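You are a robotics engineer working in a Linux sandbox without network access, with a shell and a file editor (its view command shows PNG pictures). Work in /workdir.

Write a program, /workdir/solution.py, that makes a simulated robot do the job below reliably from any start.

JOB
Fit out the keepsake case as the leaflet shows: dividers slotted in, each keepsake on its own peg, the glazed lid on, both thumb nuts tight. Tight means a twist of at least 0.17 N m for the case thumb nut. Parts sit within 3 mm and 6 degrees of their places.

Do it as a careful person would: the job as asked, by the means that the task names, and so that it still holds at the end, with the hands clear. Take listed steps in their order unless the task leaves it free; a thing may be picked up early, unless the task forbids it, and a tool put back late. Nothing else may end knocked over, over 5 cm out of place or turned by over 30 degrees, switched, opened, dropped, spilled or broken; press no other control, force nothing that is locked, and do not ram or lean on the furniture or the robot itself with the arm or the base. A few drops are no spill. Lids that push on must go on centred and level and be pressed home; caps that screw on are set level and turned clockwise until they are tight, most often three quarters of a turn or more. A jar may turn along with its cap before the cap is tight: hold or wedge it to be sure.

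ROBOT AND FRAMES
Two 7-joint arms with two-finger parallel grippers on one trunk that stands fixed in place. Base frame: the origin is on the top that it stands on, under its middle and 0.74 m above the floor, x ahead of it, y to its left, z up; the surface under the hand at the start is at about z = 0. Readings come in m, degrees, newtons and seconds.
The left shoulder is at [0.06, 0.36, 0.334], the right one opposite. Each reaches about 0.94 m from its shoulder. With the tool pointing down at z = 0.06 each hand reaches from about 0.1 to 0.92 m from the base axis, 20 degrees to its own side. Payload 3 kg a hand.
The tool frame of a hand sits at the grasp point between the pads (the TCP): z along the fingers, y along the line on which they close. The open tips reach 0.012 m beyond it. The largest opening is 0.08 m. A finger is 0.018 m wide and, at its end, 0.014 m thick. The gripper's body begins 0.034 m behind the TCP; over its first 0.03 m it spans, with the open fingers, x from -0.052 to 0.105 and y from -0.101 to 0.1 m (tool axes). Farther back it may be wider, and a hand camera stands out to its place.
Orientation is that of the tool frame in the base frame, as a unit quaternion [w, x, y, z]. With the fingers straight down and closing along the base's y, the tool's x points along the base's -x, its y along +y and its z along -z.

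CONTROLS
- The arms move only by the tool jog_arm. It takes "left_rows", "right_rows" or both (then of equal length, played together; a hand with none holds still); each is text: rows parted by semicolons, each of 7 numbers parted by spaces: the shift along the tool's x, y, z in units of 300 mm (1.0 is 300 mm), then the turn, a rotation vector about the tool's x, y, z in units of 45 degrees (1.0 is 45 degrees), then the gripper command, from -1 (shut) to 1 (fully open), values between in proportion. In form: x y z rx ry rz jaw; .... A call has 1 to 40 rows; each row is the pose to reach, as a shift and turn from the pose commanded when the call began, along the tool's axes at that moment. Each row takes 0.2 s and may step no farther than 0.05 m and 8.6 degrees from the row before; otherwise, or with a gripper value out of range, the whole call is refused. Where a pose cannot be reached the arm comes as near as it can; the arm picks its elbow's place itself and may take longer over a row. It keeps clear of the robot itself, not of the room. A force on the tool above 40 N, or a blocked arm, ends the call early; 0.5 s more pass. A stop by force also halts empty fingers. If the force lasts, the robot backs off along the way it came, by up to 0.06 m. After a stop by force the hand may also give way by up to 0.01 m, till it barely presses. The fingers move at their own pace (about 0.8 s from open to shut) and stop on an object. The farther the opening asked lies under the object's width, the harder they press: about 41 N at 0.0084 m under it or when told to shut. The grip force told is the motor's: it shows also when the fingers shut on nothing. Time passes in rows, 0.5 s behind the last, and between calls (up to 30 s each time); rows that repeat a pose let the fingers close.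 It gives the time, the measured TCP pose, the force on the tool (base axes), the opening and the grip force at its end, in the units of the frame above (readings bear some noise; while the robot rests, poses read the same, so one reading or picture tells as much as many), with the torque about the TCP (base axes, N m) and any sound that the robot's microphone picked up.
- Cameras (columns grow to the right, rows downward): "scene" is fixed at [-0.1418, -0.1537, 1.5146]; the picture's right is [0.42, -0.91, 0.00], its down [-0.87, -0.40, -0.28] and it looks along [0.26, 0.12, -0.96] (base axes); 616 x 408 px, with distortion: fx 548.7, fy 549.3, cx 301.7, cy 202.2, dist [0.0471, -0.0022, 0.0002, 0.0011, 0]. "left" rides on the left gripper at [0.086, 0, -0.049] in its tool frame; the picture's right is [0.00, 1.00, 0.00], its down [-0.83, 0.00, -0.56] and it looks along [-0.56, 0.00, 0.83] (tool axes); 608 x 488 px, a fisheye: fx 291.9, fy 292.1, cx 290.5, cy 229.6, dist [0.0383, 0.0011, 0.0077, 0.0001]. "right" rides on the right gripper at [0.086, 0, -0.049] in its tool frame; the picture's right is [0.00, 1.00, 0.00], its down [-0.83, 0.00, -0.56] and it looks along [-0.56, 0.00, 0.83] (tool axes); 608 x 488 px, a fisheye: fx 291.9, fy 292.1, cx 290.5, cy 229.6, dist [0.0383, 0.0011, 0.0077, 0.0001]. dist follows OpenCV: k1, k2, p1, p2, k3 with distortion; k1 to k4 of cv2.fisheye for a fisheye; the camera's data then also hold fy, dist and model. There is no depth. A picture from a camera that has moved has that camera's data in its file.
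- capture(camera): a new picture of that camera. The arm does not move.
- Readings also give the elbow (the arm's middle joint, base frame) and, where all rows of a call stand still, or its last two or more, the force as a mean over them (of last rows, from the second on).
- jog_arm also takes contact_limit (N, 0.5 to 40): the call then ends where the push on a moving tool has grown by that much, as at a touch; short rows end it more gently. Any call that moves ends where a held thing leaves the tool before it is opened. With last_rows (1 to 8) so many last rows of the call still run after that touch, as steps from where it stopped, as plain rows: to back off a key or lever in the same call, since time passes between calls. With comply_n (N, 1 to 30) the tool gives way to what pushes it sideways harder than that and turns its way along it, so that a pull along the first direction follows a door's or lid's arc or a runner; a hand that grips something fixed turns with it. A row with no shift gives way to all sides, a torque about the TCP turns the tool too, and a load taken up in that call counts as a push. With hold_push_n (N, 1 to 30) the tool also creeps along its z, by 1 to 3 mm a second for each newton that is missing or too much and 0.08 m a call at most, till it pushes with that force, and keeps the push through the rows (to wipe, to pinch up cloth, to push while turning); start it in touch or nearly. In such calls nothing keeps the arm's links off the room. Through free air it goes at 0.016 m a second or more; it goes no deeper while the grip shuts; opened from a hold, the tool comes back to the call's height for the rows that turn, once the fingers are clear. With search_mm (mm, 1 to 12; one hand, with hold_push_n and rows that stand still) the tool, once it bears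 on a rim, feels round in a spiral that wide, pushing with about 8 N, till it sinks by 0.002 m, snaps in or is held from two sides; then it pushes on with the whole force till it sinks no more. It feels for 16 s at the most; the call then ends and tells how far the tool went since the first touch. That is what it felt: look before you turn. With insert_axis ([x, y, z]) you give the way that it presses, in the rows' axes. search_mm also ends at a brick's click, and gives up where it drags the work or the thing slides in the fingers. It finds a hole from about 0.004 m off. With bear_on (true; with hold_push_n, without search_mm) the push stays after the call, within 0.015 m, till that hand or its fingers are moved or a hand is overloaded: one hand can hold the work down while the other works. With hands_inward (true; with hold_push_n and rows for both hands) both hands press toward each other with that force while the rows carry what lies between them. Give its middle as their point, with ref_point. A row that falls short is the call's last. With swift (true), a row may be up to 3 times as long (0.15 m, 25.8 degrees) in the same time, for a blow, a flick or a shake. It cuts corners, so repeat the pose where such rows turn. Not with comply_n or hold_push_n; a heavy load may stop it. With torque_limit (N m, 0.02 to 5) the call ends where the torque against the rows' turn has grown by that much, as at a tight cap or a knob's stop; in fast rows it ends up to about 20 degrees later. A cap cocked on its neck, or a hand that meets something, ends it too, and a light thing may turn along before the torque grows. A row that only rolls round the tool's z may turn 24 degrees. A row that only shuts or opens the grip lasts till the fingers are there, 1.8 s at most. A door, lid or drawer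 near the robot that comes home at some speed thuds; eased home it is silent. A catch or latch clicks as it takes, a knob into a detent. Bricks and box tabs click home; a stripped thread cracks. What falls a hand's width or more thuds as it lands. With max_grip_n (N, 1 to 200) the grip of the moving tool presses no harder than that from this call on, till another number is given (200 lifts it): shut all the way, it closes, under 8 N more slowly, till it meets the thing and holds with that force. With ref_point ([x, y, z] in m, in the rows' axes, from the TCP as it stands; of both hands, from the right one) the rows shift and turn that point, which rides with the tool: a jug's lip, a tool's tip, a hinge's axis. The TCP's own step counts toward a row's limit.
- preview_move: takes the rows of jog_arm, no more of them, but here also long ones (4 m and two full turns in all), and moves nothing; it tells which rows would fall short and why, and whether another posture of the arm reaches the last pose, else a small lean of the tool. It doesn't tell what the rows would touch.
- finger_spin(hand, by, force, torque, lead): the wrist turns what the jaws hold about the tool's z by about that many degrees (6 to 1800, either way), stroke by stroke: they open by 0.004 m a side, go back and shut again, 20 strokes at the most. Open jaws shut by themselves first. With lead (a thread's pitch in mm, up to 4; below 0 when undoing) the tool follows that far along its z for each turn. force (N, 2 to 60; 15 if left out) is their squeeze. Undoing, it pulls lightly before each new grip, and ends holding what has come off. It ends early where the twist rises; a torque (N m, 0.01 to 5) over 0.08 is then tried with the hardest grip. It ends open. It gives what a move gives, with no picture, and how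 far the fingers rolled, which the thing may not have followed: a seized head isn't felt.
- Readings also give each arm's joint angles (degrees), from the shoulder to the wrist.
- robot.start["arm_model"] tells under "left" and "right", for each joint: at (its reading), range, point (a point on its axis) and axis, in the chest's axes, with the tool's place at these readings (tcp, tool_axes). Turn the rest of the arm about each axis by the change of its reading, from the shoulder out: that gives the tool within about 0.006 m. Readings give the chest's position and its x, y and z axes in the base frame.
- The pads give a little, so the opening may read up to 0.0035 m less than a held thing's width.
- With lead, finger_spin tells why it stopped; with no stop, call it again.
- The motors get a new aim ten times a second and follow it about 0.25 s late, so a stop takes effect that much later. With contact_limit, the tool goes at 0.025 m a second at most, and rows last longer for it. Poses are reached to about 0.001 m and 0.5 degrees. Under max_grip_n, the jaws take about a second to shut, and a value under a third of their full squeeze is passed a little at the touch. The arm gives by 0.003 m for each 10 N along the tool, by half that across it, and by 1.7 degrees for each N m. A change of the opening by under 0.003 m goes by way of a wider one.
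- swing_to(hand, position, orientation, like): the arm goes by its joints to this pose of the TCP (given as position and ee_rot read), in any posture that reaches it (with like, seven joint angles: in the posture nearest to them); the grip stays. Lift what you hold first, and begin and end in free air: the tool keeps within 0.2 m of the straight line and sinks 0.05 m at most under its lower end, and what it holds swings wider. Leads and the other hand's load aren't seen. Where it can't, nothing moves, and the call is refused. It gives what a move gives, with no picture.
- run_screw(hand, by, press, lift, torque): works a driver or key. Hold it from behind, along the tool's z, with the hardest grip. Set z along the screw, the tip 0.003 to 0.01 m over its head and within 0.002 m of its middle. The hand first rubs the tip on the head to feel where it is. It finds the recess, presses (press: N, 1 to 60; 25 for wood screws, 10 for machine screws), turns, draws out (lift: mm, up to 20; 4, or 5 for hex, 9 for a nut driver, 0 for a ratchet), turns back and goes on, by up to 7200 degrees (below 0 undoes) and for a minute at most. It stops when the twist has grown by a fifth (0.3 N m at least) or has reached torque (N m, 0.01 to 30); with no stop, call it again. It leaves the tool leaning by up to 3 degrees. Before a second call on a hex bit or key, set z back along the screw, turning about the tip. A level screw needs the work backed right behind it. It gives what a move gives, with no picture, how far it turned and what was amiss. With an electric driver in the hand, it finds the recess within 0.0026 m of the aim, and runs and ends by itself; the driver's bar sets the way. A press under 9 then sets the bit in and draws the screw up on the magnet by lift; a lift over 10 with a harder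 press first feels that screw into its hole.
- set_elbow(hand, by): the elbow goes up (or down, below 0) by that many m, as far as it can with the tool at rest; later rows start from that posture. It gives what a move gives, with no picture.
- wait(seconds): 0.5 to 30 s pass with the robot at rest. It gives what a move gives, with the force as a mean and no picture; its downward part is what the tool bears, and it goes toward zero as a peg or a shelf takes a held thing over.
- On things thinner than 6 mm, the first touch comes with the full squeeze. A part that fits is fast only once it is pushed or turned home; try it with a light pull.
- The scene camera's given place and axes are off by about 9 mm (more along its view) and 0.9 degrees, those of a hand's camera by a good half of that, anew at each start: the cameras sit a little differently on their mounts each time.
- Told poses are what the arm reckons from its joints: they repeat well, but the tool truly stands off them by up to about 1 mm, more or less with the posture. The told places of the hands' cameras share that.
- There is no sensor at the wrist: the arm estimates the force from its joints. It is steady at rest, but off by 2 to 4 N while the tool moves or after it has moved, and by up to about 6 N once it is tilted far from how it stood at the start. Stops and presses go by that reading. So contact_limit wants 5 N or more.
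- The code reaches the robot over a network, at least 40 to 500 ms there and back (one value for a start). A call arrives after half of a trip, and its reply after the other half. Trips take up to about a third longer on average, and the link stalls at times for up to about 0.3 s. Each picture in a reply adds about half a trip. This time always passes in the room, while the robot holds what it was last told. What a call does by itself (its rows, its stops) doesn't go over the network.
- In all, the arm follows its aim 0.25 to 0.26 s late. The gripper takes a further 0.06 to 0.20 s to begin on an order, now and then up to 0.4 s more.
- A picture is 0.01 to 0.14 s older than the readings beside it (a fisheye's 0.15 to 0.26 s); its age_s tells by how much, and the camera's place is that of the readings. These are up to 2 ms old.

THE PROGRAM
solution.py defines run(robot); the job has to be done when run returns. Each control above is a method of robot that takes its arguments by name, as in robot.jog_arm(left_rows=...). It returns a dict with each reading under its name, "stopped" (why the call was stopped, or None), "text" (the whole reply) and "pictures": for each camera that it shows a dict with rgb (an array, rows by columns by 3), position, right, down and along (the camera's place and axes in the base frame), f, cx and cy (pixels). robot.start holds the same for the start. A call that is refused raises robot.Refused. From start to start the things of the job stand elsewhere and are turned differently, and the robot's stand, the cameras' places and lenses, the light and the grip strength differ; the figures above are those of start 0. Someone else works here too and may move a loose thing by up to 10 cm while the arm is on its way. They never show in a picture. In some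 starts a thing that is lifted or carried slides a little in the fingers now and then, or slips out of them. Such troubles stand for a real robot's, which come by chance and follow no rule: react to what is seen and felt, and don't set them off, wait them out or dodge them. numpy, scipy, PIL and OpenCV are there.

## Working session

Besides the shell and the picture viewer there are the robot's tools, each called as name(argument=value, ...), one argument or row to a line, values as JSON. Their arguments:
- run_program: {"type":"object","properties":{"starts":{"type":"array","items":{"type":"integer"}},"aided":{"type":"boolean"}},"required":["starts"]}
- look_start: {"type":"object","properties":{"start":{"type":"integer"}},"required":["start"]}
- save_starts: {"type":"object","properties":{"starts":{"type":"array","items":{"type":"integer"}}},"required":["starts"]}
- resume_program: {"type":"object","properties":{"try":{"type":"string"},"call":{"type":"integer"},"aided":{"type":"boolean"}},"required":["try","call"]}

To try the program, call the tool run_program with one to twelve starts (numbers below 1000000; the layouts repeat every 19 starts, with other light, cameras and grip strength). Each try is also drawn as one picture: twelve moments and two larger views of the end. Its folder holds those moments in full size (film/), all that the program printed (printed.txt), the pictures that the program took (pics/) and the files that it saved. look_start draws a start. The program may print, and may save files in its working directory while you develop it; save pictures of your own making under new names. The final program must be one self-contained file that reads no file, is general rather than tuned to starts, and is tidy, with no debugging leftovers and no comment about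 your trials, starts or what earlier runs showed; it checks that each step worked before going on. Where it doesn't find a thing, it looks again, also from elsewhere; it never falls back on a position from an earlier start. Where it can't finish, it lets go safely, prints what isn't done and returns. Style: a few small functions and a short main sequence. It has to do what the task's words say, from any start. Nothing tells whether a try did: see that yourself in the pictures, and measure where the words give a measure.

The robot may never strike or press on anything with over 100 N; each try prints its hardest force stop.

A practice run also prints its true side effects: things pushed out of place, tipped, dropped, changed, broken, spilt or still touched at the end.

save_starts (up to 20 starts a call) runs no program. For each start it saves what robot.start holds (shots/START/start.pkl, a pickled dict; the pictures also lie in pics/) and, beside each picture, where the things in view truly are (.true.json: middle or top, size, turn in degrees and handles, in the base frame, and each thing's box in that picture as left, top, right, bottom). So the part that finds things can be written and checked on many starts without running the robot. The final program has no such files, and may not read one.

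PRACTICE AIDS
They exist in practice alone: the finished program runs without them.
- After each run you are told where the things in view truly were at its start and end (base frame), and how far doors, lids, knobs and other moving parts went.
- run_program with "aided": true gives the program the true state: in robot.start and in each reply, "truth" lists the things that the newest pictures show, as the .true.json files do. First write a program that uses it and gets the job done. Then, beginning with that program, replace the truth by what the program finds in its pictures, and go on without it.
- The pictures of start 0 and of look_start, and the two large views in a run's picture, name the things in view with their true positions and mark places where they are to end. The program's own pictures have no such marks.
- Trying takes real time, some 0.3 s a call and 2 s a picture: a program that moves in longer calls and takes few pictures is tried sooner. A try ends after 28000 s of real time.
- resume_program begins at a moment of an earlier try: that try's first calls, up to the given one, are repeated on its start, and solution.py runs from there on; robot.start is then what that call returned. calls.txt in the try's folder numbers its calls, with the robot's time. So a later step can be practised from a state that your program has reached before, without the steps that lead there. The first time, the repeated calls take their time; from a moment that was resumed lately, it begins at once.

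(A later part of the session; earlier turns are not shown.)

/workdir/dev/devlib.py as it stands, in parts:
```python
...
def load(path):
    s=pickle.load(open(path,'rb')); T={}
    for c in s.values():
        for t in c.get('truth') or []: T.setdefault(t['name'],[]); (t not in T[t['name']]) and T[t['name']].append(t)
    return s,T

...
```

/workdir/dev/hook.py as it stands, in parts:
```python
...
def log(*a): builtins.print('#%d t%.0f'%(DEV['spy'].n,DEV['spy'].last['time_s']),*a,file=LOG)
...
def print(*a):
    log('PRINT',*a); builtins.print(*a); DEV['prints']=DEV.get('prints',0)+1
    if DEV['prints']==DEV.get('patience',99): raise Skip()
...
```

```bash
cd /workdir/dev; cat p7_steps.py
```

```text
# ---------------------------------------------------------------- taking a part

APPROACH = 0.11
PITCHES = np.arange(-48, 64, 3)
PITCHED = np.array([tool_frame([0, 0, 0, 0, pitch]) for pitch in PITCHES])
HAND_DEPTHS = np.min(PITCHED[:, 2, :3] @ hand_points(OPEN).T, axis=1)
PAD_SPOTS = np.array([(0, 3), (3, 5), (4, 8), (2, 9.5)]) * MM


def set_down_pose(kind, in_hand):
    """The cost and the tool frame for setting a held thing down at the origin: standing if can be, else lying."""
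    poses = PITCHED @ in_hand
    tilts = np.degrees(np.arccos(np.clip(poses[:, 2, 2], -1, 1)))
    depths = np.min(poses[:, 2, :3] @ kind.skin.T, axis=1) + poses[:, 2, 3]
    drops = np.maximum(0, depths - HAND_DEPTHS + 1.5 * MM)
    costs = np.where(tilts < kind.steady, 4 * tilts / kind.steady, 10 + abs(tilts - 90) / 10) + abs(PITCHES) / 50 + (drops / MM) ** 2 / 2
    best = np.argmin(costs)
    return costs[best], frame(*-(poses[best] @ kind.middle)[:2, 3], drops[best] - depths[best]) @ PITCHED[best]


def upright_grips(kind):
    """Costs and tool frames, in the part's frame, from which it can go straight into the case."""
    return [(rank * (kind.role == "divider"), frame(yaw=turn) @ frame(x, y, kind.hold, *angles) @ FINGERS_DOWN)
            for turn in kind.turns for rank, (x, y, *angles) in enumerate(kind.handles)]


def slanted_grips(part):
    """The same for a keepsake or nut that lies on its side or stands in a tight place, and has to be set down first."""
    waist, into_part = apply(part.pose, part.kind.waist * UP), inverse(part.pose)
    ways = [(0, yaw, 0) for yaw in range(0, 360, 15)]
    if 45 < lean(part.pose) < 135:
        ways = [((askew / 15) ** 2, heading(part.pose, 2) + end + askew, roll)
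                for end in (0, 180) for askew in range(-40, 41, 10) for roll in (0, -10, 10)]
    for (cost, yaw, roll), pitch, (low, ahead) in itertools.product(ways, range(-39, 60, 3), PAD_SPOTS):
        grip = into_part @ tool_frame([*waist, yaw, pitch, roll]) @ frame(np.sign(pitch) * low, 0, -ahead)
        yield cost + set_down_pose(part.kind, inverse(grip))[0] + (ahead / (8 * MM)) ** 4, grip


def grip_options(bench, part, grips, gap):
    """Those of the grips that leave the hand room, the easiest first."""
    ranked = []
    for cost, grip in grips:
        stances = [arm.stance(part.pose @ grip) for arm in bench.arms]
        pitch, roll = stances[0][4:]
        cost += abs(pitch) / 50 + abs(roll) / 6
        if -40 < pitch < 60 and abs(roll) < 16:
            ranked.append((cost + min(map(Arm.strain, bench.arms, stances)), cost, grip))
    for _, cost, grip in sorted((each for each in ranked if each[0] < 40), key=lambda each: each[0]):
        tools = [part.pose @ grip @ frame(z=-back) for back in (APPROACH, 0.06, 0.04, 0.02, 0)]
        if bench.cramp(tools[-1:], gap, part) < np.inf:
            yield cost + bench.cramp(tools, gap, part) + 2 * bench.hidden(part, tools[-1]), tools[::4], grip


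def approach(bench, part):
    """Bring a hand to a short way from the part. Returns its grip, and whether that lets it put the part in."""
    seat, gap = bench.case.pose @ part.seat, part.kind.gap
    far = {arm: min(8, arm.strain(np.r_[seat[:3, 3], arm.easy_yaw(seat[:3, 3]), 0, 0])) for arm in bench.arms}
    try:
        move = bench.choose(grip_options(bench, part, upright_grips(part.kind), gap), far, gap)
        return move.plan, far[move.arm] < 8
    except Trouble:
        if not part.kind.round:
            raise
    options = itertools.islice(grip_options(bench, part, slanted_grips(part), gap + 0.006), 250)
    return bench.choose(options, dict.fromkeys(bench.arms, 0), gap + 0.006).plan, False


def close_in(bench, part, grip):
    """Bring the fingers round the part in steps, keeping it in sight."""
    arm, before, views = bench.arm, part.pose, []
    for back, options in ((0.04, {}), (0, {"contact_limit": 10}), (0, {"contact_limit": 10})):
        views.append(arm.look())
        pose = sharpen(part.kind, before, views, bench.in_front(part)).pose
        edges = fit(part.shape, pose, views[-1:], 0.5, 0.2, (1,), bench.in_front(part))
        paint = likeness(part.kind, pose[None], [Sight(views[-1], bench.obstacles(part), bench.mat)])[1]
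        if edges.support < 0.3 or paint < -0.45:
            raise Trouble("it is not where it was")
        part.pose = pose
        arm.move(arm.stance(pose @ grip @ frame(z=-back)), step=0.02, **options)


def draw_aside(bench):
    """Slide the load to where it can rise freely: an arm's base bulges out over what lies at its foot."""
    arm = bench.arm
    points = apply(arm.tool @ bench.in_hand, bench.load.kind.skin[::3]) + 4 * MM * UP
    shifts = np.vstack([length * SPOKES[::3] for length in np.arange(0, 0.075, 0.01)])
    shift = max(shifts, key=lambda shift: min(bench.room(points + shift), 0.02) - 0.1 * np.linalg.norm(shift))
    bench.taken_at = frame(*shift) @ arm.tool
    arm.move(arm.aim + [*shift[:2], 4 * MM, 0, 0, 0], step=0.005)


def take(bench, part):
    """Grip and lift a part. Tells whether it can go into the case in this grip."""
    grip, direct = approach(bench, part)
    close_in(bench, part, grip)
    arm = bench.arm
    in_hand = inverse(arm.tool) @ part.pose
    arm.grip(0, part.kind.force)
    arm.grip(0, part.kind.force)
    if arm.opening < 1.5 * MM:
        arm.grip(part.kind.gap)
        raise Trouble("the fingers shut on nothing")
    bench.load, bench.width = part, arm.opening
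    bench.in_hand = frame(y=-(in_hand @ grip)[1, 3]) @ in_hand
    part.pose = None
    if part.kind.role == "lid":
        draw_aside(bench)
    arm.move(raised(arm.aim, 0.02), step=0.005)
    return direct


# ---------------------------------------------------------------- putting it down or in

PLAY = {"divider": ((1, 0.4, 0.2), (0.2, 0.1, 0.4)), "lid": ((1.5, 0.7, 1.5), (3, 2, 0.7))}
NUDGES = np.array([(0, 0), (0, 0), (1, 0), (-1, 0), (0, 1), (0, -1)]) * 1.7 * MM


def look_at_load(bench):
    """Find how the load sits in the fingers now."""
    view, kind = bench.arm.look(), bench.load.kind
    play = PLAY.get(kind.role, ((2, 0.5, 3), (0.3, 0.3, 0.01)))
    found = fit(Assembly((kind.shape, bench.in_hand)), view.tool, [view], *play, (16, 6, 2, 1))
    if found.support < 0.45:
        raise Trouble("it does not show in the fingers as it should")
    change = inverse(view.tool) @ found.pose
    if kind.round:
        # One picture tells little along the line of sight, so only a clear slide counts.
        sight = (bench.in_hand @ kind.middle - CAMERA_MOUNT)[:3, 3]
        slide = change[2, 3] - change[0, 3] * sight[2] / sight[0]
        change = frame(z=slide * (abs(slide) > 2 * MM))
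    bench.in_hand = change @ bench.in_hand
    return view


def let_go(bench, kind):
    """Open the fingers a little and draw them back."""
    arm = bench.arm
    arm.grip(arm.opening + (0.012 if kind.role == "lid" else 3.5 * MM))
    bench.load = None
    for back, step in ((0.02, 0.005), (0.045, 0.02)):
        arm.move(arm.stance(tool_frame(arm.aim) @ frame(z=-back)), step=step)


def free_spots(bench, count=16):
    """Places with the most room about them, on the mat if can be."""
    spots = np.array([(x, y, 0.02) for x in np.arange(0.18, 0.52, 0.02) for y in np.arange(-0.3, 0.56, 0.02)])
    spots = spots[np.ptp(bench.ground(spots[:, None] + 0.035 * SPOKES), axis=1) == 0]
    merit = np.minimum(bench.clearance(spots), 0.09) - 0.1 * np.abs(spots[:, 1]) + 2 * bench.ground(spots)
    return [frame(x, y, bench.ground(np.array([x, y, 0]))) for x, y, _ in spots[np.argsort(-merit)[:count * 4:4]]]


def rest_options(bench, kind):
    """Ways to set the load down where it can be seen and taken again; the lid goes back where it was."""
    if kind.role == "lid":
        yield 0, [frame(z=0.04) @ bench.taken_at, bench.taken_at], None
        return
    tool = set_down_pose(kind, bench.in_hand)[1]
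    for spot, yaw in itertools.product(free_spots(bench), range(0, 360, 30)):
        down = spot @ frame(yaw=yaw) @ tool
        tools, rest = [frame(z=0.04) @ down, down, down @ frame(z=-0.065)], down @ bench.in_hand
        skin = apply(rest, kind.skin)
        if bench.clearance(skin).min() > 0.01 and (kind.round or np.all(bench.ground(skin))):
            cost = bench.cramp(tools, kind.gap) + 10 * abs(spot[1, 3])
            if lean(rest) > 45:
                next_tool = tool_frame([*(rest @ kind.middle)[:2, 3], spot[2, 3] + 0.02, heading(rest, 2) + 180, -30, 0])
                cost += min(20, bench.cramp([next_tool], kind.gap) + min(arm.strain(arm.stance(next_tool)) for arm in bench.arms))
            yield cost, tools, None


def set_down(bench):
    """Put the load on a free spot, upright if the grip allows, to take it anew."""
    part, arm = bench.load, bench.arm
    stance = bench.choose(rest_options(bench, part.kind)).stances[1]
    arm.lower(raised(stance, -2 * MM), 1.2 * MM, 6 if part.kind.round else 15)
    pose, part.doubtful = tool_frame(stance) @ bench.in_hand, part.kind.round
    part.pose = pose if part.kind.round else level(pose, MAT_Z)
    let_go(bench, part.kind)


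def seat_options(bench, part):
    """Ways to hold the part in its seat, by the room that they leave for the hand; a low keepsake may lean a little."""
    kind, hand = part.kind, hand_points(bench.arm.opening + MM)
    unturned = frame(yaw=heading(FINGERS_DOWN @ bench.in_hand)) if kind.round else np.eye(4)
    leans = (0, -3.5, 3.5, -7, 7) if kind.role == "keepsake" and kind.hold < 0.028 else (0,)
    for yaw, roll in itertools.product(kind.turns, leans):
        seat = part.seat @ frame(yaw=yaw) @ frame(z=0.006, roll=roll) @ frame(z=-0.006) @ unturned
        tool = bench.case.pose @ seat @ inverse(bench.in_hand)
        room = bench.room(np.vstack([apply(frame(z=over) @ tool, hand) for over in (1.5 * MM, 0.012)]))
        if room > -1.5 * MM:
            yield 2.5 * max(0, 3 - room / MM) + abs(roll) / 10, [frame(z=kind.hover) @ tool, tool], seat


def follow_case(bench, views, hiding=()):
    """Find the case again, for it slides at a light push; tells whether it is about where it was."""
    hiding = [*hiding, *((part.shape, part.pose) for part in bench.parts if part.seated and part.kind.round)]
    case = fit(bench.outfit(), bench.case.pose, views, (3, 3, 0.3), (0.07, 0.07, 0.8), (14, 4, 1), hiding)
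    if case.support > 0.5:
        bench.place_case(case.pose)
    return case.support > 0.5


def take_aim(bench, part):
    """Hover over the seat and look at both the part and the case; returns the stance that seats it."""
    arm = bench.arm
    seat = bench.choose(seat_options(bench, part)).plan
    view = look_at_load(bench)
    if not follow_case(bench, [view], [(part.shape, view.tool @ bench.in_hand)]):
        bench.unsure = True
        raise Trouble("the case is not where it was")
    nudge = NUDGES[part.misses % len(NUDGES)]
    return arm.stance(bench.case.pose @ seat @ inverse(bench.in_hand) @ frame(*nudge) @ inverse(view.tool) @ arm.tool)


def wiggle(entry):
    """Rows that circle outward and inward again while they sink a little way past entry."""
    share = np.linspace(0, 1, 40)
    radius, angle = 3 * MM * (1 - np.abs(2 * share - 1)), 10 * np.pi * share
    return entry + np.c_[radius * np.cos(angle), radius * np.sin(angle), -(1.5 + 4.5 * share) * MM, np.zeros((40, 3))]


def goes_in(arm, kind, goal):
    """Lower the load from just over its seat, and tell whether it got there."""
    near = arm.jog(rows_between([arm.aim, raised(goal, kind.entry + 4 * MM)], 0.01, 8), contact_limit=10)
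    if kind.round:
        return near and arm.lower(goal, MM, 7) < kind.home
    return near and arm.jog(wiggle(raised(goal, kind.entry)), contact_limit=25) and arm.lower(goal, 1.4 * MM, 15) < kind.home


def insert(bench, part):
    """Lower the part into its seat; where it catches, lift it and take aim again."""
    # A long part that has caught is turned in the fingers, and soon has to be set straight.
    for _ in range({"divider": 1, "lid": 2}.get(part.kind.role, 4)):
        goal = take_aim(bench, part)
        if goes_in(bench.arm, part.kind, goal):
            return
        part.misses += 1
        bench.arm.move(raised(goal, part.kind.hover), step=0.005)
    bench.unsure = part.misses % 4 == 0
    raise Trouble("it does not go in")


def check_seat(bench, part):
    """Look whether the part sits in its seat; in doubt, look from other sides too."""
    bench.arm.grip(0.05)
    views = [bench.arm.look()]
    part.seated, part.pose = True, bench.case.pose @ part.seat
    for _ in range(3):
        follow_case(bench, views)
        found = fit(part.shape, part.pose, views, 1, (1.5, 1.5, 0.01) if part.kind.round else 0.3, (4, 1), bench.obstacles(part))
        if found.support > 0.45 and np.all(apart(part.pose, found.pose) < (3 * MM, 6)):
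            return
        views += look_from(bench, viewpoints(bench, part, views))
    part.seated, part.pose = False, None
    raise Trouble("it does not sit in its place")


# ---------------------------------------------------------------- the thumb nuts

TWIST = 0.26


def tighten(bench, part):
    """Spin the nut down its stud until the twist is reached."""
    arm, seat = bench.arm, bench.case.pose @ part.seat
    nut, bench.load = arm.tool @ bench.in_hand, None
    for by in (360, 1080, 1080, 1080, 1080):
        reply = arm.read(bench.robot.finger_spin(hand=arm.side, by=by, force=20, torque=TWIST, lead=1.0))
        arm.aim, arm.gap = arm.at, arm.opening
        guess = frame(*arm.at[:2], max(seat[2, 3], nut[2, 3] - reply["fingers rolled"] / 360 * MM))
        found = fit(part.shape, guess, [arm.look()], (1.5, 1.5, 1), (0.1, 0.1, 0.01))
        if found.support < 0.5:
            raise Trouble("it did not take the thread")
        nut = found.pose
        if "torque asked for" in str(reply["stopped"]) and nut[2, 3] < seat[2, 3] + 2 * MM:
            bench.place_case(frame(*(nut - seat)[:3, 3]) @ bench.case.pose)
            return
        arm.move(np.r_[nut[:2, 3], nut[2, 3] + part.kind.hold, arm.aim[3], 0, 0])
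    raise Trouble("it does not come tight")


# ---------------------------------------------------------------- the job

def leaflet_parts():
    """The parts in the leaflet's order, with their seats; the case's x runs to the right, its y to the back."""
    keepsakes = ["urchin shell", "pine cone", "thread reel", "table bell",
                 "bottle cork", "chess pawn", "toy lighthouse", "painted egg"]
    return [Thing("long divider", frame(z=FLOOR)),
            *[Thing("short divider", frame(x, 0, FLOOR, 90)) for x in (-CELL, CELL, 0)],
            *[Thing(name, frame((n % 4 - 1.5) * CELL, (0.5 - n // 4) * CELL, FLOOR)) for n, name in enumerate(keepsakes)],
            Thing("lid", frame(z=RIM)),
            *[Thing("thumb nut", frame(x, 0, RIM + LID_HEIGHT)) for x in (STUD_X, -STUD_X)]]


def free_hand(bench):
    """After trouble: set down what the hand still holds, and back away."""
    arm = bench.arm
    arm.read(bench.robot.wait(seconds=0.5))
    try:
        if bench.load and arm.opening > max(0.6 * bench.width, 0.8 * MM):
            arm.move(raised(arm.aim, 0.05), step=0.01)
            return set_down(bench)
        bench.load = None
        arm.move(arm.stance(tool_frame(arm.aim) @ frame(z=-0.04)), step=0.01)
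    except (Trouble, bench.robot.Refused) as trouble:
        print("The hand does not come free:", trouble)
        bench.failed += bench.chosen
        bench.unsure = True


def install(bench, part):
    """Get one part into its place, looking for it again and trying anew after any trouble."""
    for attempt in range(12):
        try:
            if bench.load:
                set_down(bench)
            if attempt in (5, 9):
                forget(bench)
            if not locate(bench, part):
                break
            if not take(bench, part):
                continue
            insert(bench, part)
            if part.kind.role == "nut":
                tighten(bench, part)
            let_go(bench, part.kind)
            return check_seat(bench, part)
        except (Trouble, bench.robot.Refused) as trouble:
            print(f"{part.name}: {trouble}")
            part.doubtful = True
            bench.failed += bench.chosen
            free_hand(bench)
    raise Trouble(f"the {part.name} could not be put in its place")


def retire(bench):
    """Put down what the hand may still hold, and take it out of the way."""
    if bench.load:
        free_hand(bench)
    try:
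        bench.park()
    except (Trouble, bench.robot.Refused) as trouble:
        print("The hand is not parked:", trouble)


def run(robot):
    bench = Bench(robot, leaflet_parts())
    try:
        for bench.arm in bench.arms:
            bench.arm.move(raised(bench.arm.aim, max(0, 0.37 - bench.arm.aim[2])))
            bench.park()
        survey(bench)
        note_holders(bench)
        for part in bench.parts:
            install(bench, part)
        print("The case is fitted out.")
    except (Trouble, robot.Refused) as trouble:
        print(f"Stopped: {trouble}. Not done:", ", ".join(part.name for part in bench.parts if not part.seated))
    retire(bench)
```

```bash
cd /workdir/dev; cat hook.py s1.py lg.sh mk.sh mksub.py; sed -n 105,125p p2_view.py; nproc; free -g
```

```text
# ---------------------------------------------------------------- DEV ONLY
import pickle, time, traceback, builtins, resource
np.set_printoptions(precision=4, suppress=True, linewidth=250)
def P(T): return np.r_[T[:3,3]*1000,Rotation.from_matrix(T[:3,:3]).as_euler('ZYX',degrees=True)].round(1).tolist()
def mm(v): return (v*[1e3,1e3,1e3,1,1,1]).round(1).tolist()
TN={'case':'keepsake case','lid':'glazed case lid','thumb nut':'case thumb nut'}
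LOG=open('log.txt','w',buffering=1); DEV=dict(fits=[],states=[],loads=[],depth=0)
def log(*a): builtins.print('#%d t%.0f'%(DEV['spy'].n,DEV['spy'].last['time_s']),*a,file=LOG)
class Abort(BaseException): pass
class Skip(BaseException): pass
def print(*a):
    log('PRINT',*a); builtins.print(*a); DEV['prints']=DEV.get('prints',0)+1
    if DEV['prints']==DEV.get('patience',99): raise Skip()
class Spy:
    def __init__(s, robot):
        s.r=robot; s.start=robot.start; s.Refused=robot.Refused; s.n=0; s.shots={}; s.last=robot.start; s.truth={}; DEV['spy']=s; s.note(robot.start)
    def note(s,r):
        names={t['name'] for t in r.get('truth') or []}
        b=DEV.get('bench')
        for n in names:
            new=[t for t in r['truth'] if t['name']==n]; old=s.truth.get(n)
            if old and not (b and b.load and TN.get(b.load.name,b.load.name)==n):
                for t in new:
                    o=min(old,key=lambda o:np.linalg.norm(np.subtract(o['centre'],t['centre'])))
                    if np.linalg.norm(np.subtract(o['centre'],t['centre']))>.0025 and len(new)<=len(old) and not (b and DEV.get('part') and TN.get(DEV['part'].name,DEV['part'].name)==n and t['centre'][2]>.025 and abs(t['centre'][0]-b.case.pose[0,3])<.08): log('TRUTH-CHANGE',n,o['centre'],'->',t['centre'],'tilt',t['tilt'])
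            if old and len(new)<len(old): 
                for t in new: old=sorted(old,key=lambda o:np.linalg.norm(np.subtract(o['centre'],t['centre'])))[1:]
                new=new+old
            s.truth[n]=new
    def __getattr__(s,name):
        def call(**kw):
            if s.last['time_s']>DEV.get('limit',2600): raise Abort()
            r=getattr(s.r,name)(**kw); s.n+=1
            if name=='capture':
                h=kw['camera']; c={k:v for k,v in r['pictures'][h].items() if k!='rgb'}; c.update(truth=r.get('truth'),hand=h,opening=s.last.get(h+'_opening'),call=s.n)
                s.shots[s.n]=c; s.note(r)
            elif name!='preview_move':
                s.last=r
                extra=[l[:200] for l in r['text'].split('\n') if l.strip() and not l.startswith(('left_','right_','chest','time_s','truth','stops so far','head pan')) and 'joints allow' not in l and 'as much as was asked' not in l]
                if extra or (r['stopped'] and 'as much as was asked' not in r['stopped']): log(name,'STOP' if r['stopped'] else '',r['stopped'],extra,[round(x) for x in r[kw['hand']+'_joint angles']] if 'hand' in kw else '')
            elif 'every row is in reach' not in r: log('preview',r['text'][:160].replace('\n',' '))
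            return r
        return call
def nearest_truth(name,c):
    ts=DEV['spy'].truth.get(TN.get(name,name))
    return min(ts,key=lambda t:np.linalg.norm(np.subtract(t['centre'],c))) if ts else None
def terr(thing,pose=None):
    pose=thing.pose if pose is None else pose
    if pose is None: return 'NONE '+str([(t['centre'],t['tilt']) for t in DEV['spy'].truth.get(TN.get(thing.name,thing.name),[])])
    c=(pose@thing.kind.middle)[:3,3]; t=nearest_truth(thing.name,c)
    if t is None: return 'at %s tilt %d'%((c*1e3).round().tolist(),lean(pose))
    e=(c-t['centre'])*1e3; bad=np.linalg.norm(e[:2])>6 or abs(lean(pose)-t['tilt'])>15
    return '%sat %s err %s tilt %d/%d'%('BAD ' if bad else '',(c*1e3).round().tolist(),e.round(1).tolist(),lean(pose),t['tilt'])
def state(b):
    return dict(call=DEV['spy'].n,arm=b.arm.side,mounts=[a.mount for a in b.arms],gaps=[a.gap for a in b.arms],case=b.case.pose,mat=b.mat,parts=[(p.pose,p.seated) for p in b.parts],fix=[(('leaflet' if s is LEAFLET else 'holder'),p) for s,p in b.fixtures[3:]])
def dump(): pickle.dump(dict(shots=DEV['spy'].shots,states=DEV['states'],loads=DEV['loads']),open('meta.pkl','wb'))
def watch(name,after=None,before=None,owner=None):
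    old=getattr(owner,name) if owner else globals()[name]
    def new(*a,**k):
        n=len(DEV['fits']); pre=before(*a) if before else None
        try: r=old(*a,**k)
        except Trouble as e:
            log(name,'TROUBLE',e,' '.join(DEV['fits'][n:][-12:])); raise
        if after:
            m=after(r,pre,*a)
            if m is not None: log(name,m,'|',' '.join(DEV['fits'][n:][-12:]))
        return r
    setattr(owner,name,new) if owner else globals().__setitem__(name,new)
_fit=fit
def fit(*a,**k):
    r=_fit(*a,**k); DEV['fits'].append('%s%.2f/%d'%('' if lean(r.pose)<3 else '%d:'%lean(r.pose),r.support,r.count)); DEV['fit']=r; return r
def pre_install(b,p):
    DEV['part']=p; DEV['states'].append(state(b)); dump(); log('=====',p.name,'cpu %.0f'%time.process_time())
def pre_load(b):
    DEV['loads'].append((DEV['spy'].n+2,b.load.name,b.in_hand)); return b.in_hand
def held(b): return str(P(FINGERS_DOWN@b.in_hand))+' '+terr(b.load,b.arm.tool@b.in_hand)
watch('search',lambda r,_,b,t,s: t.name+' '+terr(t))
watch('calibrate',lambda r,_,b,v: '%s mount %s case %s'%(b.arm.side,P(b.arm.mount),P(b.case.pose)))
watch('install',None,pre_install)
_install=install
def install(b,p):
    if b.parts.index(p) not in DEV.get('subset',range(15)): return
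    DEV['prints']=0
    try: _install(b,p)
    except Skip:
        log('SKIP',p.name); DEV['prints']=-99; free_hand(b)
watch('approach',lambda r,_,b,p: '%s %s direct %s'%(b.arm.side,mm(b.arm.stance(p.pose@r[0])),r[1]))
watch('look_closer',lambda r,_,b,p: terr(p)+' doubtful %s'%p.doubtful)
watch('close_in',lambda r,_,b,p,g: terr(p))
watch('goes_in',lambda r,_,*a: 'MISS' if not r else None)
watch('take',lambda r,_,b,p: 'width %.1f in hand %s'%(b.width*1e3,P(FINGERS_DOWN@b.in_hand)))
watch('look_at_load',lambda r,pre,b: 'change %s %s'%(P(inverse(pre)@b.in_hand),terr(b.load,b.arm.tool@b.in_hand)),pre_load)
watch('take_aim',lambda r,_,b,p: 'goal %s case %s %s'%(mm(r),P(b.case.pose)[:4],(nearest_truth('case',np.zeros(3)) or {}).get('centre')))
watch('lower',lambda r,_,a,s,*k: 'left %.1f lag %s F %s'%(r*1e3,mm(a.at-s)[:4],DEV['spy'].last[a.side+'_contact_force']+DEV['spy'].last[a.side+'_wrist_torque']),owner=Arm)
watch('set_down',lambda r,p,b: terr(p),lambda b:b.load)
watch('check_seat',lambda r,_,b,p: terr(p)+' fit '+str(P(inverse(p.pose)@DEV['fit'].pose))+' sup %.2f'%DEV['fit'].support)
watch('draw_aside',lambda r,pre,b: str(mm(b.arm.at-pre)),lambda b:b.arm.at)
watch('tighten',lambda r,_,b,p: str(DEV['spy'].truth.get('case thumb nut')))
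def J(arm): return [round(x) for x in DEV['spy'].last[arm.side+'_joint angles']]
watch('tuck',lambda r,pre,a: None if abs(J(a)[0]-40)<15 and abs(pre[2])<70 else '%s %s -> %s'%(a.side,pre,J(a)),lambda a: J(a),owner=Arm)
watch('make_out',lambda r,_,b,v: 'mat %s case %s'%(P(b.mat),P(b.case.pose)))
_Bench=Bench
class Bench(_Bench):
    def __init__(s,*a): super().__init__(*a); DEV['bench']=s
_run=run
def run(robot):
    robot=Spy(robot)
    try: globals().get('main',_run)(robot)
    except Abort: builtins.print('DEV ABORT')
    except Exception: builtins.print(traceback.format_exc()); log(traceback.format_exc())
    log('END cpu %.0f rss %.0f MB'%(time.process_time(),resource.getrusage(resource.RUSAGE_SELF).ru_maxrss/1e3)); dump()


SIG={0: {'keepsake case': [0.407, 0.115], 'urchin shell': [0.271, -0.251], 'pine cone': [0.385, -0.061], 'chess pawn': [0.402, -0.107], 'painted egg': [0.115, -0.097], 'glazed case lid': [0.368, 0.452]}, 1: {'keepsake case': [0.407, 0.215], 'urchin shell': [0.177, 0.061], 'pine cone': [0.256, -0.163], 'chess pawn': [0.058, 0.069], 'painted egg': [0.503, -0.128], 'glazed case lid': [0.347, 0.475]}, 2: {'keepsake case': [0.407, 0.115], 'urchin shell': [0.13, -0.104], 'pine cone': [0.289, -0.281], 'chess pawn': [0.439, -0.267], 'painted egg': [0.278, -0.174], 'glazed case lid': [0.273, 0.393]}, 3: {'keepsake case': [0.407, 0.115], 'urchin shell': [0.508, -0.154], 'pine cone': [0.139, -0.051], 'chess pawn': [0.175, -0.278], 'painted egg': [0.12, 0.031], 'glazed case lid': [0.304, 0.354]}, 4: {'keepsake case': [0.4, 0.118], 'urchin shell': [0.288, -0.12], 'pine cone': [0.226, -0.246], 'chess pawn': [0.126, -0.012], 'painted egg': [0.378, -0.262], 'glazed case lid': [0.288, 0.401]}, 5: {'keepsake case': [0.407, 0.115], 'urchin shell': [0.092, -0.218],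 'pine cone': [0.317, -0.075], 'chess pawn': [0.127, -0.063], 'painted egg': [0.31, -0.271], 'glazed case lid': [0.299, 0.461]}, 6: {'keepsake case': [0.421, 0.202], 'urchin shell': [0.114, 0.152], 'pine cone': [0.418, -0.222], 'chess pawn': [0.58, -0.03], 'painted egg': [0.074, -0.038], 'glazed case lid': [0.3, 0.557]}, 7: {'keepsake case': [0.407, 0.215], 'urchin shell': [0.589, -0.084], 'pine cone': [0.265, -0.128], 'chess pawn': [0.22, 0.035], 'painted egg': [0.152, 0.25], 'glazed case lid': [0.386, 0.544]}, 8: {'keepsake case': [0.407, 0.065], 'urchin shell': [0.2, -0.111], 'pine cone': [0.117, -0.07], 'chess pawn': [0.374, -0.196], 'painted egg': [0.42, -0.14], 'glazed case lid': [0.317, 0.34]}, 9: {'keepsake case': [0.407, 0.215], 'urchin shell': [0.269, -0.13], 'pine cone': [0.2, 0.028], 'chess pawn': [0.3, 0.037], 'painted egg': [0.131, 0.175], 'glazed case lid': [0.367, 0.503]}, 10: {'keepsake case': [0.407, 0.215], 'urchin shell': [0.432, -0.101], 'pine cone': [0.464, -0.179], 'chess pawn': [0.329, -0.185], 'painted egg': [0.143, 0.073], 'glazed case lid': [0.347, 0.475]}, 11: {'keepsake case': [0.407, 0.215], 'urchin shell': [0.294, -0.182], 'pine cone': [0.2, -0.162], 'chess pawn': [0.188, -0.097], 'painted egg': [0.409, -0.109], 'glazed case lid': [0.288, 0.536]}, 12: {'keepsake case': [0.407, 0.115], 'urchin shell': [0.537, -0.132], 'pine cone': [0.078, -0.126], 'chess pawn': [0.144, 0.134], 'painted egg': [0.47, -0.162], 'glazed case lid': [0.339, 0.475]}, 13: {'keepsake case': [0.407, 0.165], 'urchin shell': [0.18, -0.008], 'pine cone': [0.059, 0.061], 'chess pawn': [0.2, -0.154], 'painted egg': [0.123, 0.111], 'glazed case lid': [0.294, 0.449]}, 14: {'keepsake case': [0.404, 0.172], 'urchin shell': [0.108, 0.132], 'pine cone': [0.416, -0.061], 'chess pawn':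 [0.107, 0.04], 'painted egg': [0.187, -0.132], 'glazed case lid': [0.302, 0.529]}, 15: {'keepsake case': [0.357, 0.065], 'urchin shell': [0.267, -0.154], 'pine cone': [0.204, -0.317], 'chess pawn': [0.052, -0.08], 'painted egg': [0.522, -0.259], 'glazed case lid': [0.264, 0.41]}, 16: {'keepsake case': [0.432, 0.086], 'urchin shell': [0.605, -0.175], 'pine cone': [0.297, -0.092], 'chess pawn': [0.457, -0.178], 'painted egg': [0.194, -0.005], 'glazed case lid': [0.36, 0.429]}, 17: {'keepsake case': [0.407, 0.215], 'urchin shell': [0.211, 0.033], 'pine cone': [0.078, -0.054], 'chess pawn': [0.226, -0.161], 'painted egg': [0.101, 0.205], 'glazed case lid': [0.346, 0.559]}, 18: {'keepsake case': [0.407, 0.015], 'urchin shell': [0.397, -0.173], 'pine cone': [0.536, -0.261], 'chess pawn': [0.108, -0.04], 'painted egg': [0.219, -0.158], 'glazed case lid': [0.356, 0.344]}}
SUB={}
def main(robot):
    DEV['limit'],DEV['patience']=1900,5
    T={t['name']:t['centre'][:2] for t in robot.start.get('truth') or []}
    n=min(SIG,key=lambda n:np.mean([np.linalg.norm(np.subtract(T[k],v)) for k,v in SIG[n].items() if k in T] or [9]))
    if T and n in SUB: DEV['subset']=SUB[n]
    log('layout',n,DEV.get('subset'))
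    _run(robot)
#!/bin/bash
# lg.sh RUN [width]
grep -v 'head pan\| preview \| search \|take TROUBLE\|approach TROUBLE\|calibrate\|make_out' /workdir/runs/$1/log.txt | cut -d'|' -f1 | sed 's/, / /g; s/\.0\b//g; s/ $//' | cut -d' ' -f1,3- | cut -c1-${2:-150}
#!/bin/bash
# mk.sh test.py : build solution.py from modules + dev hook + test
cd /workdir/dev; cat p[0-9]_*.py hook.py "$@" > ../solution.py; python -c "import ast;ast.parse(open('../solution.py').read())"
"""mksub.py OUT limit patience n:i,j,k ... : dev add-on that lets each layout do only some parts"""
import json,sys
sig={}
for n in range(19):
    d=json.load(open(f'/workdir/shots/{n}/pics/000_scene.true.json')); ts=d if isinstance(d,list) else d['things']
    sig[n]={t['name']:t['centre'][:2] for t in ts if t['name'] in ('keepsake case','pine cone','painted egg','chess pawn','urchin shell','glazed case lid')}
sub={int(a.split(':')[0]):[int(i) for i in a.split(':')[1].split(',')] for a in sys.argv[4:]}
open(sys.argv[1],'w').write(f'''

SIG={sig}
SUB={sub}
def main(robot):
    DEV['limit'],DEV['patience']={sys.argv[2]},{sys.argv[3]}
    T={{t['name']:t['centre'][:2] for t in robot.start.get('truth') or []}}
    n=min(SIG,key=lambda n:np.mean([np.linalg.norm(np.subtract(T[k],v)) for k,v in SIG[n].items() if k in T] or [9]))
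    if T and n in SUB: DEV['subset']=SUB[n]
    log('layout',n,DEV.get('subset'))
    _run(robot)
''')

def fit_edges(shape, views, pose_in, spread, reaches, in_front=()):
    """Parameters that lay the shape's edges on those in the views; pose_in(view, parameters) places it."""
    spread = np.array(spread, float)
    now, probes = np.zeros(len(spread)), np.eye(len(spread)) * 1e-3
    for reach in reaches:
        slopes, strength = [], []
        for view in views:
            points, normals, scan = edge_scan(shape, pose_in(view, now * spread), view, in_front)
            base, *moved = (view.project(apply(pose_in(view, (now + probe) * spread), points)) for probe in (0, *probes))
            slopes.append(np.sum((np.array(moved) - base) * normals, axis=2).T / 1e-3)
            strength.append(scan)
        slopes, strength = np.vstack(slopes), np.vstack(strength)
        if len(slopes) < 12:
            return now * spread, 0.0, 0
        step = best_step(slopes, strength, now, reach) if reach > 1 else 0 * now
        for _ in range(6):
            found, there = nearest_edges(strength, slopes @ step)
            weights = there / (1 + ((found - slopes @ step) / 0.5) ** 2)
            step = np.linalg.solve(slopes.T * weights @ slopes + np.eye(len(now)), slopes.T @ (weights * found) - now)
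        now += step
2
               total        used        free      shared  buff/cache   available
Mem:               3           0           3           0           0           3
Swap:              0           0           0
```

```bash
cd /workdir/dev; for s in 59 60 66; do echo "--- $s"; ./lg.sh 029_start$s 260 | awk '/===== thumb nut/{f=1} f' | head -24; done
```

```text
--- 59
#546 ===== thumb nut cpu 85
#561 approach left [76.9 -74.5 15.7 0 -0 -0] direct True
#570 close_in at [76 -74 5] err [-0.6 -0.5 -0.3] tilt 0/0
#573 take width 23.6 in hand [0.8 0.1 -16.1 -0.1 0.1 0.2]
#589 jog_arm  None ["left hand out of reach approached as far as the arm can: row 3 (row 3: the arm would meet the robot's body; short by 0.008 m and 0 degrees)"]
#590 tuck left [-34 31 125 141 -28 61 110] -> [-34 31 125 141 -28 61 110]
#595 look_at_load change [0 -0 0 0 0 -0] at [406 -18 96] err [-0.3 -0.8 -0.7] tilt 0/0
#595 take_aim goal [405.6 -16.1 89.9 -89.8 -0.1 -0.1] case [405.3 115.4 9 -89.7] [0.405 0.115 0.046]
#597 lower left 6.7 lag [0.3 0.3 6.7 -0.4] F [-0.5 2.7 -2.8 -0.24 -0.11 0.16]
#598 finger_spin  None ['fingers rolled: 360' 'strokes: 3'] [-23 50 69 130 -66 51 -180]
#602 finger_spin  None ['fingers rolled: 910' 'strokes: 6'] [-17 40 61 131 -57 43 -195]
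#606 finger_spin  None ['fingers rolled: 900' 'strokes: 6'] [-15 38 60 132 -55 41 -196]
#610 finger_spin  None ['fingers rolled: 665' 'strokes: 6'] [4 25 42 133 -34 32 -94]
#614 finger_spin  None ['fingers rolled: 707' 'strokes: 8'] [-14 36 58 132 -52 39 -192]
#617 tighten TROUBLE it does not come tight 0.78/99 0.79/96 0.79/100 0.80/103 0.77/100
#617 PRINT thumb nut: it does not come tight
#621 jog_arm  None ['left hand out of reach approached as far as the arm can: row 7 (row 7: joint 2 7 at its end (1 is at the shoulder); short by 0.02 m and 2 degrees)']
#623 tuck left [-44 87 112 124 -75 106 -209] -> [34 -32 -58 127 -28 74 -11]
#686 approach left [202 -68.6 24.3 -105 0 0] direct True
#695 close_in at [202 -68 14] err [0.3 -0.1 -0.3] tilt 0/0
#698 take width 23.9 in hand [-0.3 -0 -16.4 105 -0 0.2]
#703 look_at_load change [-0 0 0 -0 0 0] at [401 -18 96] err [0 0 -0.6] tilt 0/0
#703 take_aim goal [401 -16.9 90.3 -150.6 -0 0] case [403.1 115.8 9 -90.6] [0.403 0.116 0.046]
#705 lower left 10.5 lag [-0.1 -0.4 10.5 0.1] F [-1 0.5 -4.3 -0.08 -0.16 0.1]
--- 60
#575 ===== thumb nut cpu 103
#583 approach left [156.3 -112.3 15.5 -0 0 0] direct True
#592 close_in at [156 -113 5] err [-0.9 -0.9 -0] tilt 0/0
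#595 take width 24 in hand [0.2 -0 -15.3 0.2 -0 -0]
#600 look_at_load change [0 -0 0 -0 0 -0] at [405 -21 95] err [0.2 0.4 0.5] tilt 0/0
#600 take_aim goal [404.7 -18.8 89.6 -89.8 -0 -0.1] case [404.3 113.7 9 -89.8] [0.404 0.114 0.046]
#602 lower left 6.8 lag [0.3 -0.1 6.8 -0.2] F [-1.1 0 1 -0.19 -0.12 0]
#603 finger_spin  None ['fingers rolled: 360' 'strokes: 3'] [-2 28 47 132 -39 34 -195]
#607 finger_spin  None ['fingers rolled: 910' 'strokes: 6'] [-11 34 56 132 -50 39 -198]
#611 finger_spin  None ['fingers rolled: 900' 'strokes: 6'] [-14 36 58 132 -53 39 -197]
#615 finger_spin  None ['fingers rolled: 900' 'strokes: 6'] [-14 37 59 132 -53 40 -197]
#619 finger_spin  None ['fingers rolled: 900' 'strokes: 7'] [-14 37 59 132 -53 40 -197]
#622 tighten TROUBLE it does not come tight 0.92/104 0.87/103 0.80/104 0.82/104 0.78/102
#622 PRINT thumb nut: it does not come tight
#626 jog_arm  None ['left hand out of reach approached as far as the arm can: row 7 (row 7: joint 2 7 at its end (1 is at the shoulder); short by 0.021 m and 2 degrees)']
#628 tuck left [-42 86 111 124 -75 106 -209] -> [33 -32 -57 127 -28 74 -11]
#691 approach left [273 -131.2 24.1 -90 0 0] direct True
#700 close_in at [273 -131 14] err [-0.4 -0.1 -0.4] tilt 0/0
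#703 take width 23.5 in hand [0.3 -0 -16 90.1 0 0.2]
#708 look_at_load change [0 0 0 -0 0 -0] at [398 -21 96] err [-0.6 0.2 -0.5] tilt 0/0
#708 take_aim goal [398 -19.9 90 -151.2 -0.2 -0] case [400.5 112.4 9 -91.2] [0.4 0.113 0.046]
#710 lower left 10.2 lag [0.6 -0.9 10.2 0.1] F [-0.4 -1.2 -0.8 -0.07 -0.23 -0.08]
#710 goes_in MISS
#716 look_at_load change [0 0 0 -0 0 -0] at [397 -20 96] err [-0.7 0.1 -1.3] tilt 0/0
--- 66
#601 ===== thumb nut cpu 105
#606 approach left [337.2 -126.1 24.2 -135 -0 -0] direct True
#615 close_in at [337 -126 14] err [-0.6 -0.9 -0] tilt 0/0
#618 take width 24 in hand [-0.4 0 -15.1 134.6 0.2 -0.2]
#623 look_at_load change [-0 -0 0 -0 0 0] at [403 81 95] err [-0.2 -1.7 -0.8] tilt 0/0
#623 take_aim goal [404 80.8 88.8 -89.8 0.2 0] case [403 213.9 9 -89.8] [0.403 0.214 0.046]
#625 lower left 6.9 lag [-0.1 -0.1 6.9 0.1] F [-1.4 1 -1 -0.03 -0.11 0.02]
#626 finger_spin  None ['fingers rolled: 360' 'strokes: 4'] [58 11 -17 148 6 22 -55]
#630 finger_spin  None ['fingers rolled: 1040' 'strokes: 7'] [-4 14 39 147 -25 23 -173]
#634 finger_spin STOP it turns too hard or the strokes slip at about 0.24 N m ['fingers rolled: 764' 'strokes: 7' 'stopped: it turns too hard or the strokes slip at about 0.24 N m'] [10 12 27 148 -14 21 -56]
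#638 finger_spin  None ['fingers rolled: 770' 'strokes: 8'] [-25 23 58 146 -44 28 -205]
#642 finger_spin  None ['fingers rolled: 666' 'strokes: 7'] [-6 15 41 147 -27 24 -103]
#645 tighten TROUBLE it does not come tight 0.98/100 0.86/101 0.88/101 0.89/105 0.90/105
#645 PRINT thumb nut: it does not come tight
#713 approach left [410.5 -118.9 24.6 -90 0 -0] direct True
#722 close_in at [410 -119 14] err [-0.8 -0.7 0] tilt 0/0
#725 take width 24 in hand [-0 -0 -15.4 90 0.1 -0.1]
#730 look_at_load change [0 -0 0 -0 0 -0] at [399 80 96] err [1.3 -0.9 0.1] tilt 0/0
#730 take_aim goal [399.5 79.3 89.6 -30.9 0.1 0.2] case [400.9 211.8 9 -90.8] [0.401 0.213 0.046]
#732 lower left 10.8 lag [-0.1 -0.1 10.8 -0.2] F [-1.2 1.1 0.4 0.08 0 0.07]
#732 goes_in MISS
#738 look_at_load change [0 -0 0 -0 0 -0] at [399 79 96] err [1 -0.2 -0.1] tilt 0/0
#738 take_aim goal [399.6 79.3 89.3 -30.8 -0 0.1] case [401.1 211.9 9 -90.8] [0.401 0.213 0.046]
#740 lower left 11 lag [-0.1 -0.4 11 0.2] F [-2.9 1 -1.1 0 -0.29 0.03]
```

```bash
cd /workdir/runs; for s in 58 62 63 72 74; do echo "--- $s"; grep 'finger_spin' 029_start$s/log.txt | cut -c1-230; done
```

```text
--- 58
#637 t1143 finger_spin  None ['fingers rolled: 360.0', 'strokes: 4'] [56, 11, -16, 148, 7, 22, -55]
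#641 t1208 finger_spin  None ['fingers rolled: 1040.0', 'strokes: 7'] [-6, 15, 41, 147, -25, 23, -174]
#645 t1277 finger_spin STOP the twist at the wrist rose to the torque asked for ['fingers rolled: 788.0', 'strokes: 7', 'stopped: the twist at the wrist rose to the torque asked for'] [16, 12, 21, 148, -13, 21, -22]
#676 t1345 finger_spin  None ['fingers rolled: 360.0', 'strokes: 4'] [-3, -1, 5, 166, 2, 15, -45]
#680 t1410 finger_spin  None ['fingers rolled: 1040.0', 'strokes: 7'] [4, 0, -2, 166, 2, 16, -185]
#684 t1482 finger_spin  None ['fingers rolled: 867.0', 'strokes: 7'] [2, 0, -1, 166, 1, 14, -151]
#688 t1556 finger_spin  None ['fingers rolled: 670.0', 'strokes: 8'] [1, 0, 0, 166, -1, 14, -39]
#692 t1615 finger_spin STOP the twist at the wrist rose to the torque asked for ['fingers rolled: 514.0', 'strokes: 8', 'stopped: the twist at the wrist rose to the torque asked for'] [1, 0, 0, 166, 0, 14, -22]
--- 62
#544 t921 finger_spin  None ['fingers rolled: 360.0', 'strokes: 3'] [89, 21, -41, 138, 29, 29, 114]
#548 t986 finger_spin  None ['fingers rolled: 910.0', 'strokes: 6'] [93, 23, -45, 138, 36, 30, 118]
#552 t1052 finger_spin  None ['fingers rolled: 900.0', 'strokes: 6'] [92, 24, -44, 138, 36, 30, 119]
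#556 t1105 finger_spin STOP the twist at the wrist rose to the torque asked for ['fingers rolled: 275.0', 'strokes: 6', 'stopped: the twist at the wrist rose to the torque asked for'] [33, 16, 10, 140, -8, 24, -110]
#628 t1224 finger_spin  None ['fingers rolled: 360.0', 'strokes: 3'] [80, 46, -24, 90, 23, 48, 62]
#632 t1288 finger_spin  None ['fingers rolled: 950.0', 'strokes: 6'] [70, 44, -12, 91, 12, 46, 119]
#636 t1353 finger_spin  None ['fingers rolled: 900.0', 'strokes: 6'] [72, 44, -14, 90, 13, 47, 118]
#640 t1422 finger_spin  None ['fingers rolled: 900.0', 'strokes: 6'] [71, 44, -13, 90, 12, 47, 119]
#644 t1498 finger_spin STOP the twist at the wrist rose to the torque asked for ['fingers rolled: 724.0', 'strokes: 7', 'stopped: the twist at the wrist rose to the torque asked for'] [41, 46, 23, 90, -23, 48, -37]
--- 63
#584 t925 finger_spin  None ['fingers rolled: 360.0', 'strokes: 3'] [85, 28, -33, 126, 27, 33, 112]
#588 t988 finger_spin  None ['fingers rolled: 900.0', 'strokes: 6'] [75, 26, -23, 126, 18, 32, 119]
#592 t1052 finger_spin  None ['fingers rolled: 900.0', 'strokes: 6'] [74, 26, -22, 126, 18, 31, 119]
#596 t1142 finger_spin STOP the twist at the wrist rose to the torque asked for ['fingers rolled: 699.0', 'strokes: 9', 'stopped: the twist at the wrist rose to the torque asked for'] [35, 24, 15, 127, -12, 30, -101]
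#642 t1237 finger_spin  None ['fingers rolled: 360.0', 'strokes: 4'] [35, 2, -30, 162, 3, 16, -47]
#646 t1302 finger_spin  None ['fingers rolled: 1040.0', 'strokes: 7'] [2, 2, 2, 162, 0, 16, -185]
#650 t1366 finger_spin  None ['fingers rolled: 900.0', 'strokes: 6'] [-7, 3, 11, 162, -2, 16, -184]
#654 t1416 finger_spin STOP the twist at the wrist rose to the torque asked for ['fingers rolled: 291.0', 'strokes: 6', 'stopped: the twist at the wrist rose to the torque asked for'] [0, 3, 5, 162, 1, 15, -56]
--- 72
#748 t1388 finger_spin  None ['fingers rolled: 360.0', 'strokes: 3'] [93, 11, -44, 153, 21, 21, 120]
#752 t1455 finger_spin  None ['fingers rolled: 910.0', 'strokes: 6'] [109, 16, -57, 151, 36, 24, 118]
#756 t1523 finger_spin  None ['fingers rolled: 900.0', 'strokes: 6'] [110, 16, -57, 152, 37, 24, 118]
#760 t1582 finger_spin STOP the twist at the wrist rose to the torque asked for ['fingers rolled: 185.0', 'strokes: 7', 'stopped: the twist at the wrist rose to the torque asked for'] [72, 9, -25, 154, 12, 19, -26]
#794 t1667 finger_spin  None ['fingers rolled: 360.0', 'strokes: 3'] [71, -5, -46, 168, -15, 16, -186]
#798 t1735 finger_spin  None ['fingers rolled: 940.0', 'strokes: 6'] [100, -12, -82, 167, -41, 19, -209]
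#802 t1802 finger_spin  None ['fingers rolled: 890.0', 'strokes: 6'] [94, -6, -72, 168, -25, 15, -210]
#806 t1840 finger_spin STOP the twist at the wrist rose to the torque asked for ['fingers rolled: 174.0', 'strokes: 4', 'stopped: the twist at the wrist rose to the torque asked for'] [58, -2, -31, 169, -6, 13, -40]
--- 74
#631 t988 finger_spin  None ['fingers rolled: 360.0', 'strokes: 4'] [41, 25, 11, 124, -10, 32, -31]
#635 t1055 finger_spin  None ['fingers rolled: 1070.0', 'strokes: 7'] [78, 27, -26, 124, 21, 33, 119]
#639 t1121 finger_spin  None ['fingers rolled: 900.0', 'strokes: 6'] [78, 27, -25, 124, 21, 32, 118]
#643 t1191 finger_spin  None ['fingers rolled: 900.0', 'strokes: 6'] [75, 27, -22, 125, 20, 32, 119]
#647 t1257 finger_spin STOP the twist at the wrist rose to the torque asked for ['fingers rolled: 514.0', 'strokes: 6', 'stopped: the twist at the wrist rose to the torque asked for'] [54, 25, -2, 125, 2, 31, 49]
#681 t1326 finger_spin  None ['fingers rolled: 360.0', 'strokes: 3'] [70, -6, -75, 166, -22, 17, -209]
#685 t1392 finger_spin  None ['fingers rolled: 910.0', 'strokes: 6'] [79, -10, -88, 165, -37, 19, -209]
#689 t1459 finger_spin  None ['fingers rolled: 900.0', 'strokes: 6'] [80, -11, -91, 165, -38, 18, -208]
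#693 t1539 finger_spin STOP the twist at the wrist rose to the torque asked for ['fingers rolled: 523.0', 'strokes: 9', 'stopped: the twist at the wrist rose to the torque asked for'] [24, -1, -25, 167, -1, 14, 17]
```

```bash
cd /workdir/runs; ls 029_start60; cat > /workdir/dev/n1.py <<'E'
import pickle,sys
for s in sys.argv[1:]:
    m=pickle.load(open(f'/workdir/runs/{s}/meta.pkl','rb'))
    calls=[int(l.split()[0][1:]) for l in open(f'/workdir/runs/{s}/log.txt') if 'finger_spin' in l]
    print('--',s)
    for c in calls:
        k=min(k for k in m['shots'] if k>c); sh=m['shots'][k]
        print(c,k,[(t['name'][:8],t['centre'],t.get('turn'),t['tilt']) for t in sh['truth'] if t['name'] in('case thumb nut','keepsake case','glazed case lid') and t['centre'][2]>.04], round(sh['opening'],4), sh['position'])
E
python /workdir/dev/n1.py 029_start59 029_start60 029_start66 029_start58 | cut -c1-260; grep -n 'finger_spin' 029_start60/calls.txt | head; python - <<'E'
import pickle
m=pickle.load(open('/workdir/runs/029_start60/meta.pkl','rb'))
print([t for t in m['shots'][605]['truth'] if 'nut' in t['name']])
E
```

```text
calls.txt
film
film.png
log.txt
meta.pkl
pics
printed.txt
solution.py
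-- 029_start59
598 600 [('keepsake', [0.405, 0.116, 0.046], None, 0), ('glazed c', [0.405, 0.116, 0.067], None, 0), ('case thu', [0.406, -0.017, 0.085], None, 0)] 0.0378 [ 0.4063 -0.1042  0.145 ]
602 604 [('keepsake', [0.405, 0.116, 0.046], None, 0), ('glazed c', [0.405, 0.116, 0.067], None, 0), ('case thu', [0.405, -0.017, 0.082], None, 0)] 0.0378 [ 0.3893 -0.1024  0.1418]
606 608 [('keepsake', [0.403, 0.116, 0.046], None, 0), ('glazed c', [0.404, 0.117, 0.067], None, 0), ('case thu', [0.403, -0.017, 0.08], None, 0)] 0.0375 [ 0.3865 -0.1016  0.1406]
610 612 [('keepsake', [0.403, 0.116, 0.046], None, 0), ('glazed c', [0.403, 0.117, 0.067], None, 0), ('case thu', [0.402, -0.017, 0.08], None, 0)] 0.0375 [0.4855 0.0023 0.1439]
614 616 [('keepsake', [0.403, 0.116, 0.046], None, 0), ('glazed c', [0.403, 0.117, 0.067], None, 0), ('case thu', [0.401, -0.017, 0.08], None, 0)] 0.0381 [ 0.3929 -0.1023  0.1421]
1062 1064 [('keepsake', [0.403, 0.116, 0.046], None, 0), ('glazed c', [0.403, 0.116, 0.067], None, 0), ('case thu', [0.401, -0.017, 0.08], None, 0), ('case thu', [0.4, -0.017, 0.09], None, 0)] 0.0375 [0.4833 0.0027 0.1518]
603:603 1000.7 s finger_spin
607:607 1063.4 s finger_spin
611:611 1126.3 s finger_spin
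615:615 1196.3 s finger_spin
619:619 1269.1 s finger_spin
835:835 1570.8 s finger_spin
839:839 1634.8 s finger_spin
843:843 1697.8 s finger_spin
847:847 1760.8 s finger_spin
851:851 1822.9 s finger_spin
[{'name': 'case thumb nut', 'centre': [0.273, -0.131, 0.014], 'size': [0.025, 0.025, 0.01], 'yaw': -16.0, 'tilt': 0, 'foot_top_z': [0.009, 0.019]}, {'name': 'case thumb nut', 'centre': [0.403, -0.02, 0.085], 'size': [0.025, 0.025, 0.01], 'yaw': 14.0, 'tilt': 0, 'foot_top_z': [0.08, 0.09]}]Traceback (most recent call last):
  File "/workdir/dev/n1.py", line 7, in <module>
    k=min(k for k in m['shots'] if k>c); sh=m['shots'][k]
ValueError: min() iterable argument is empty
```

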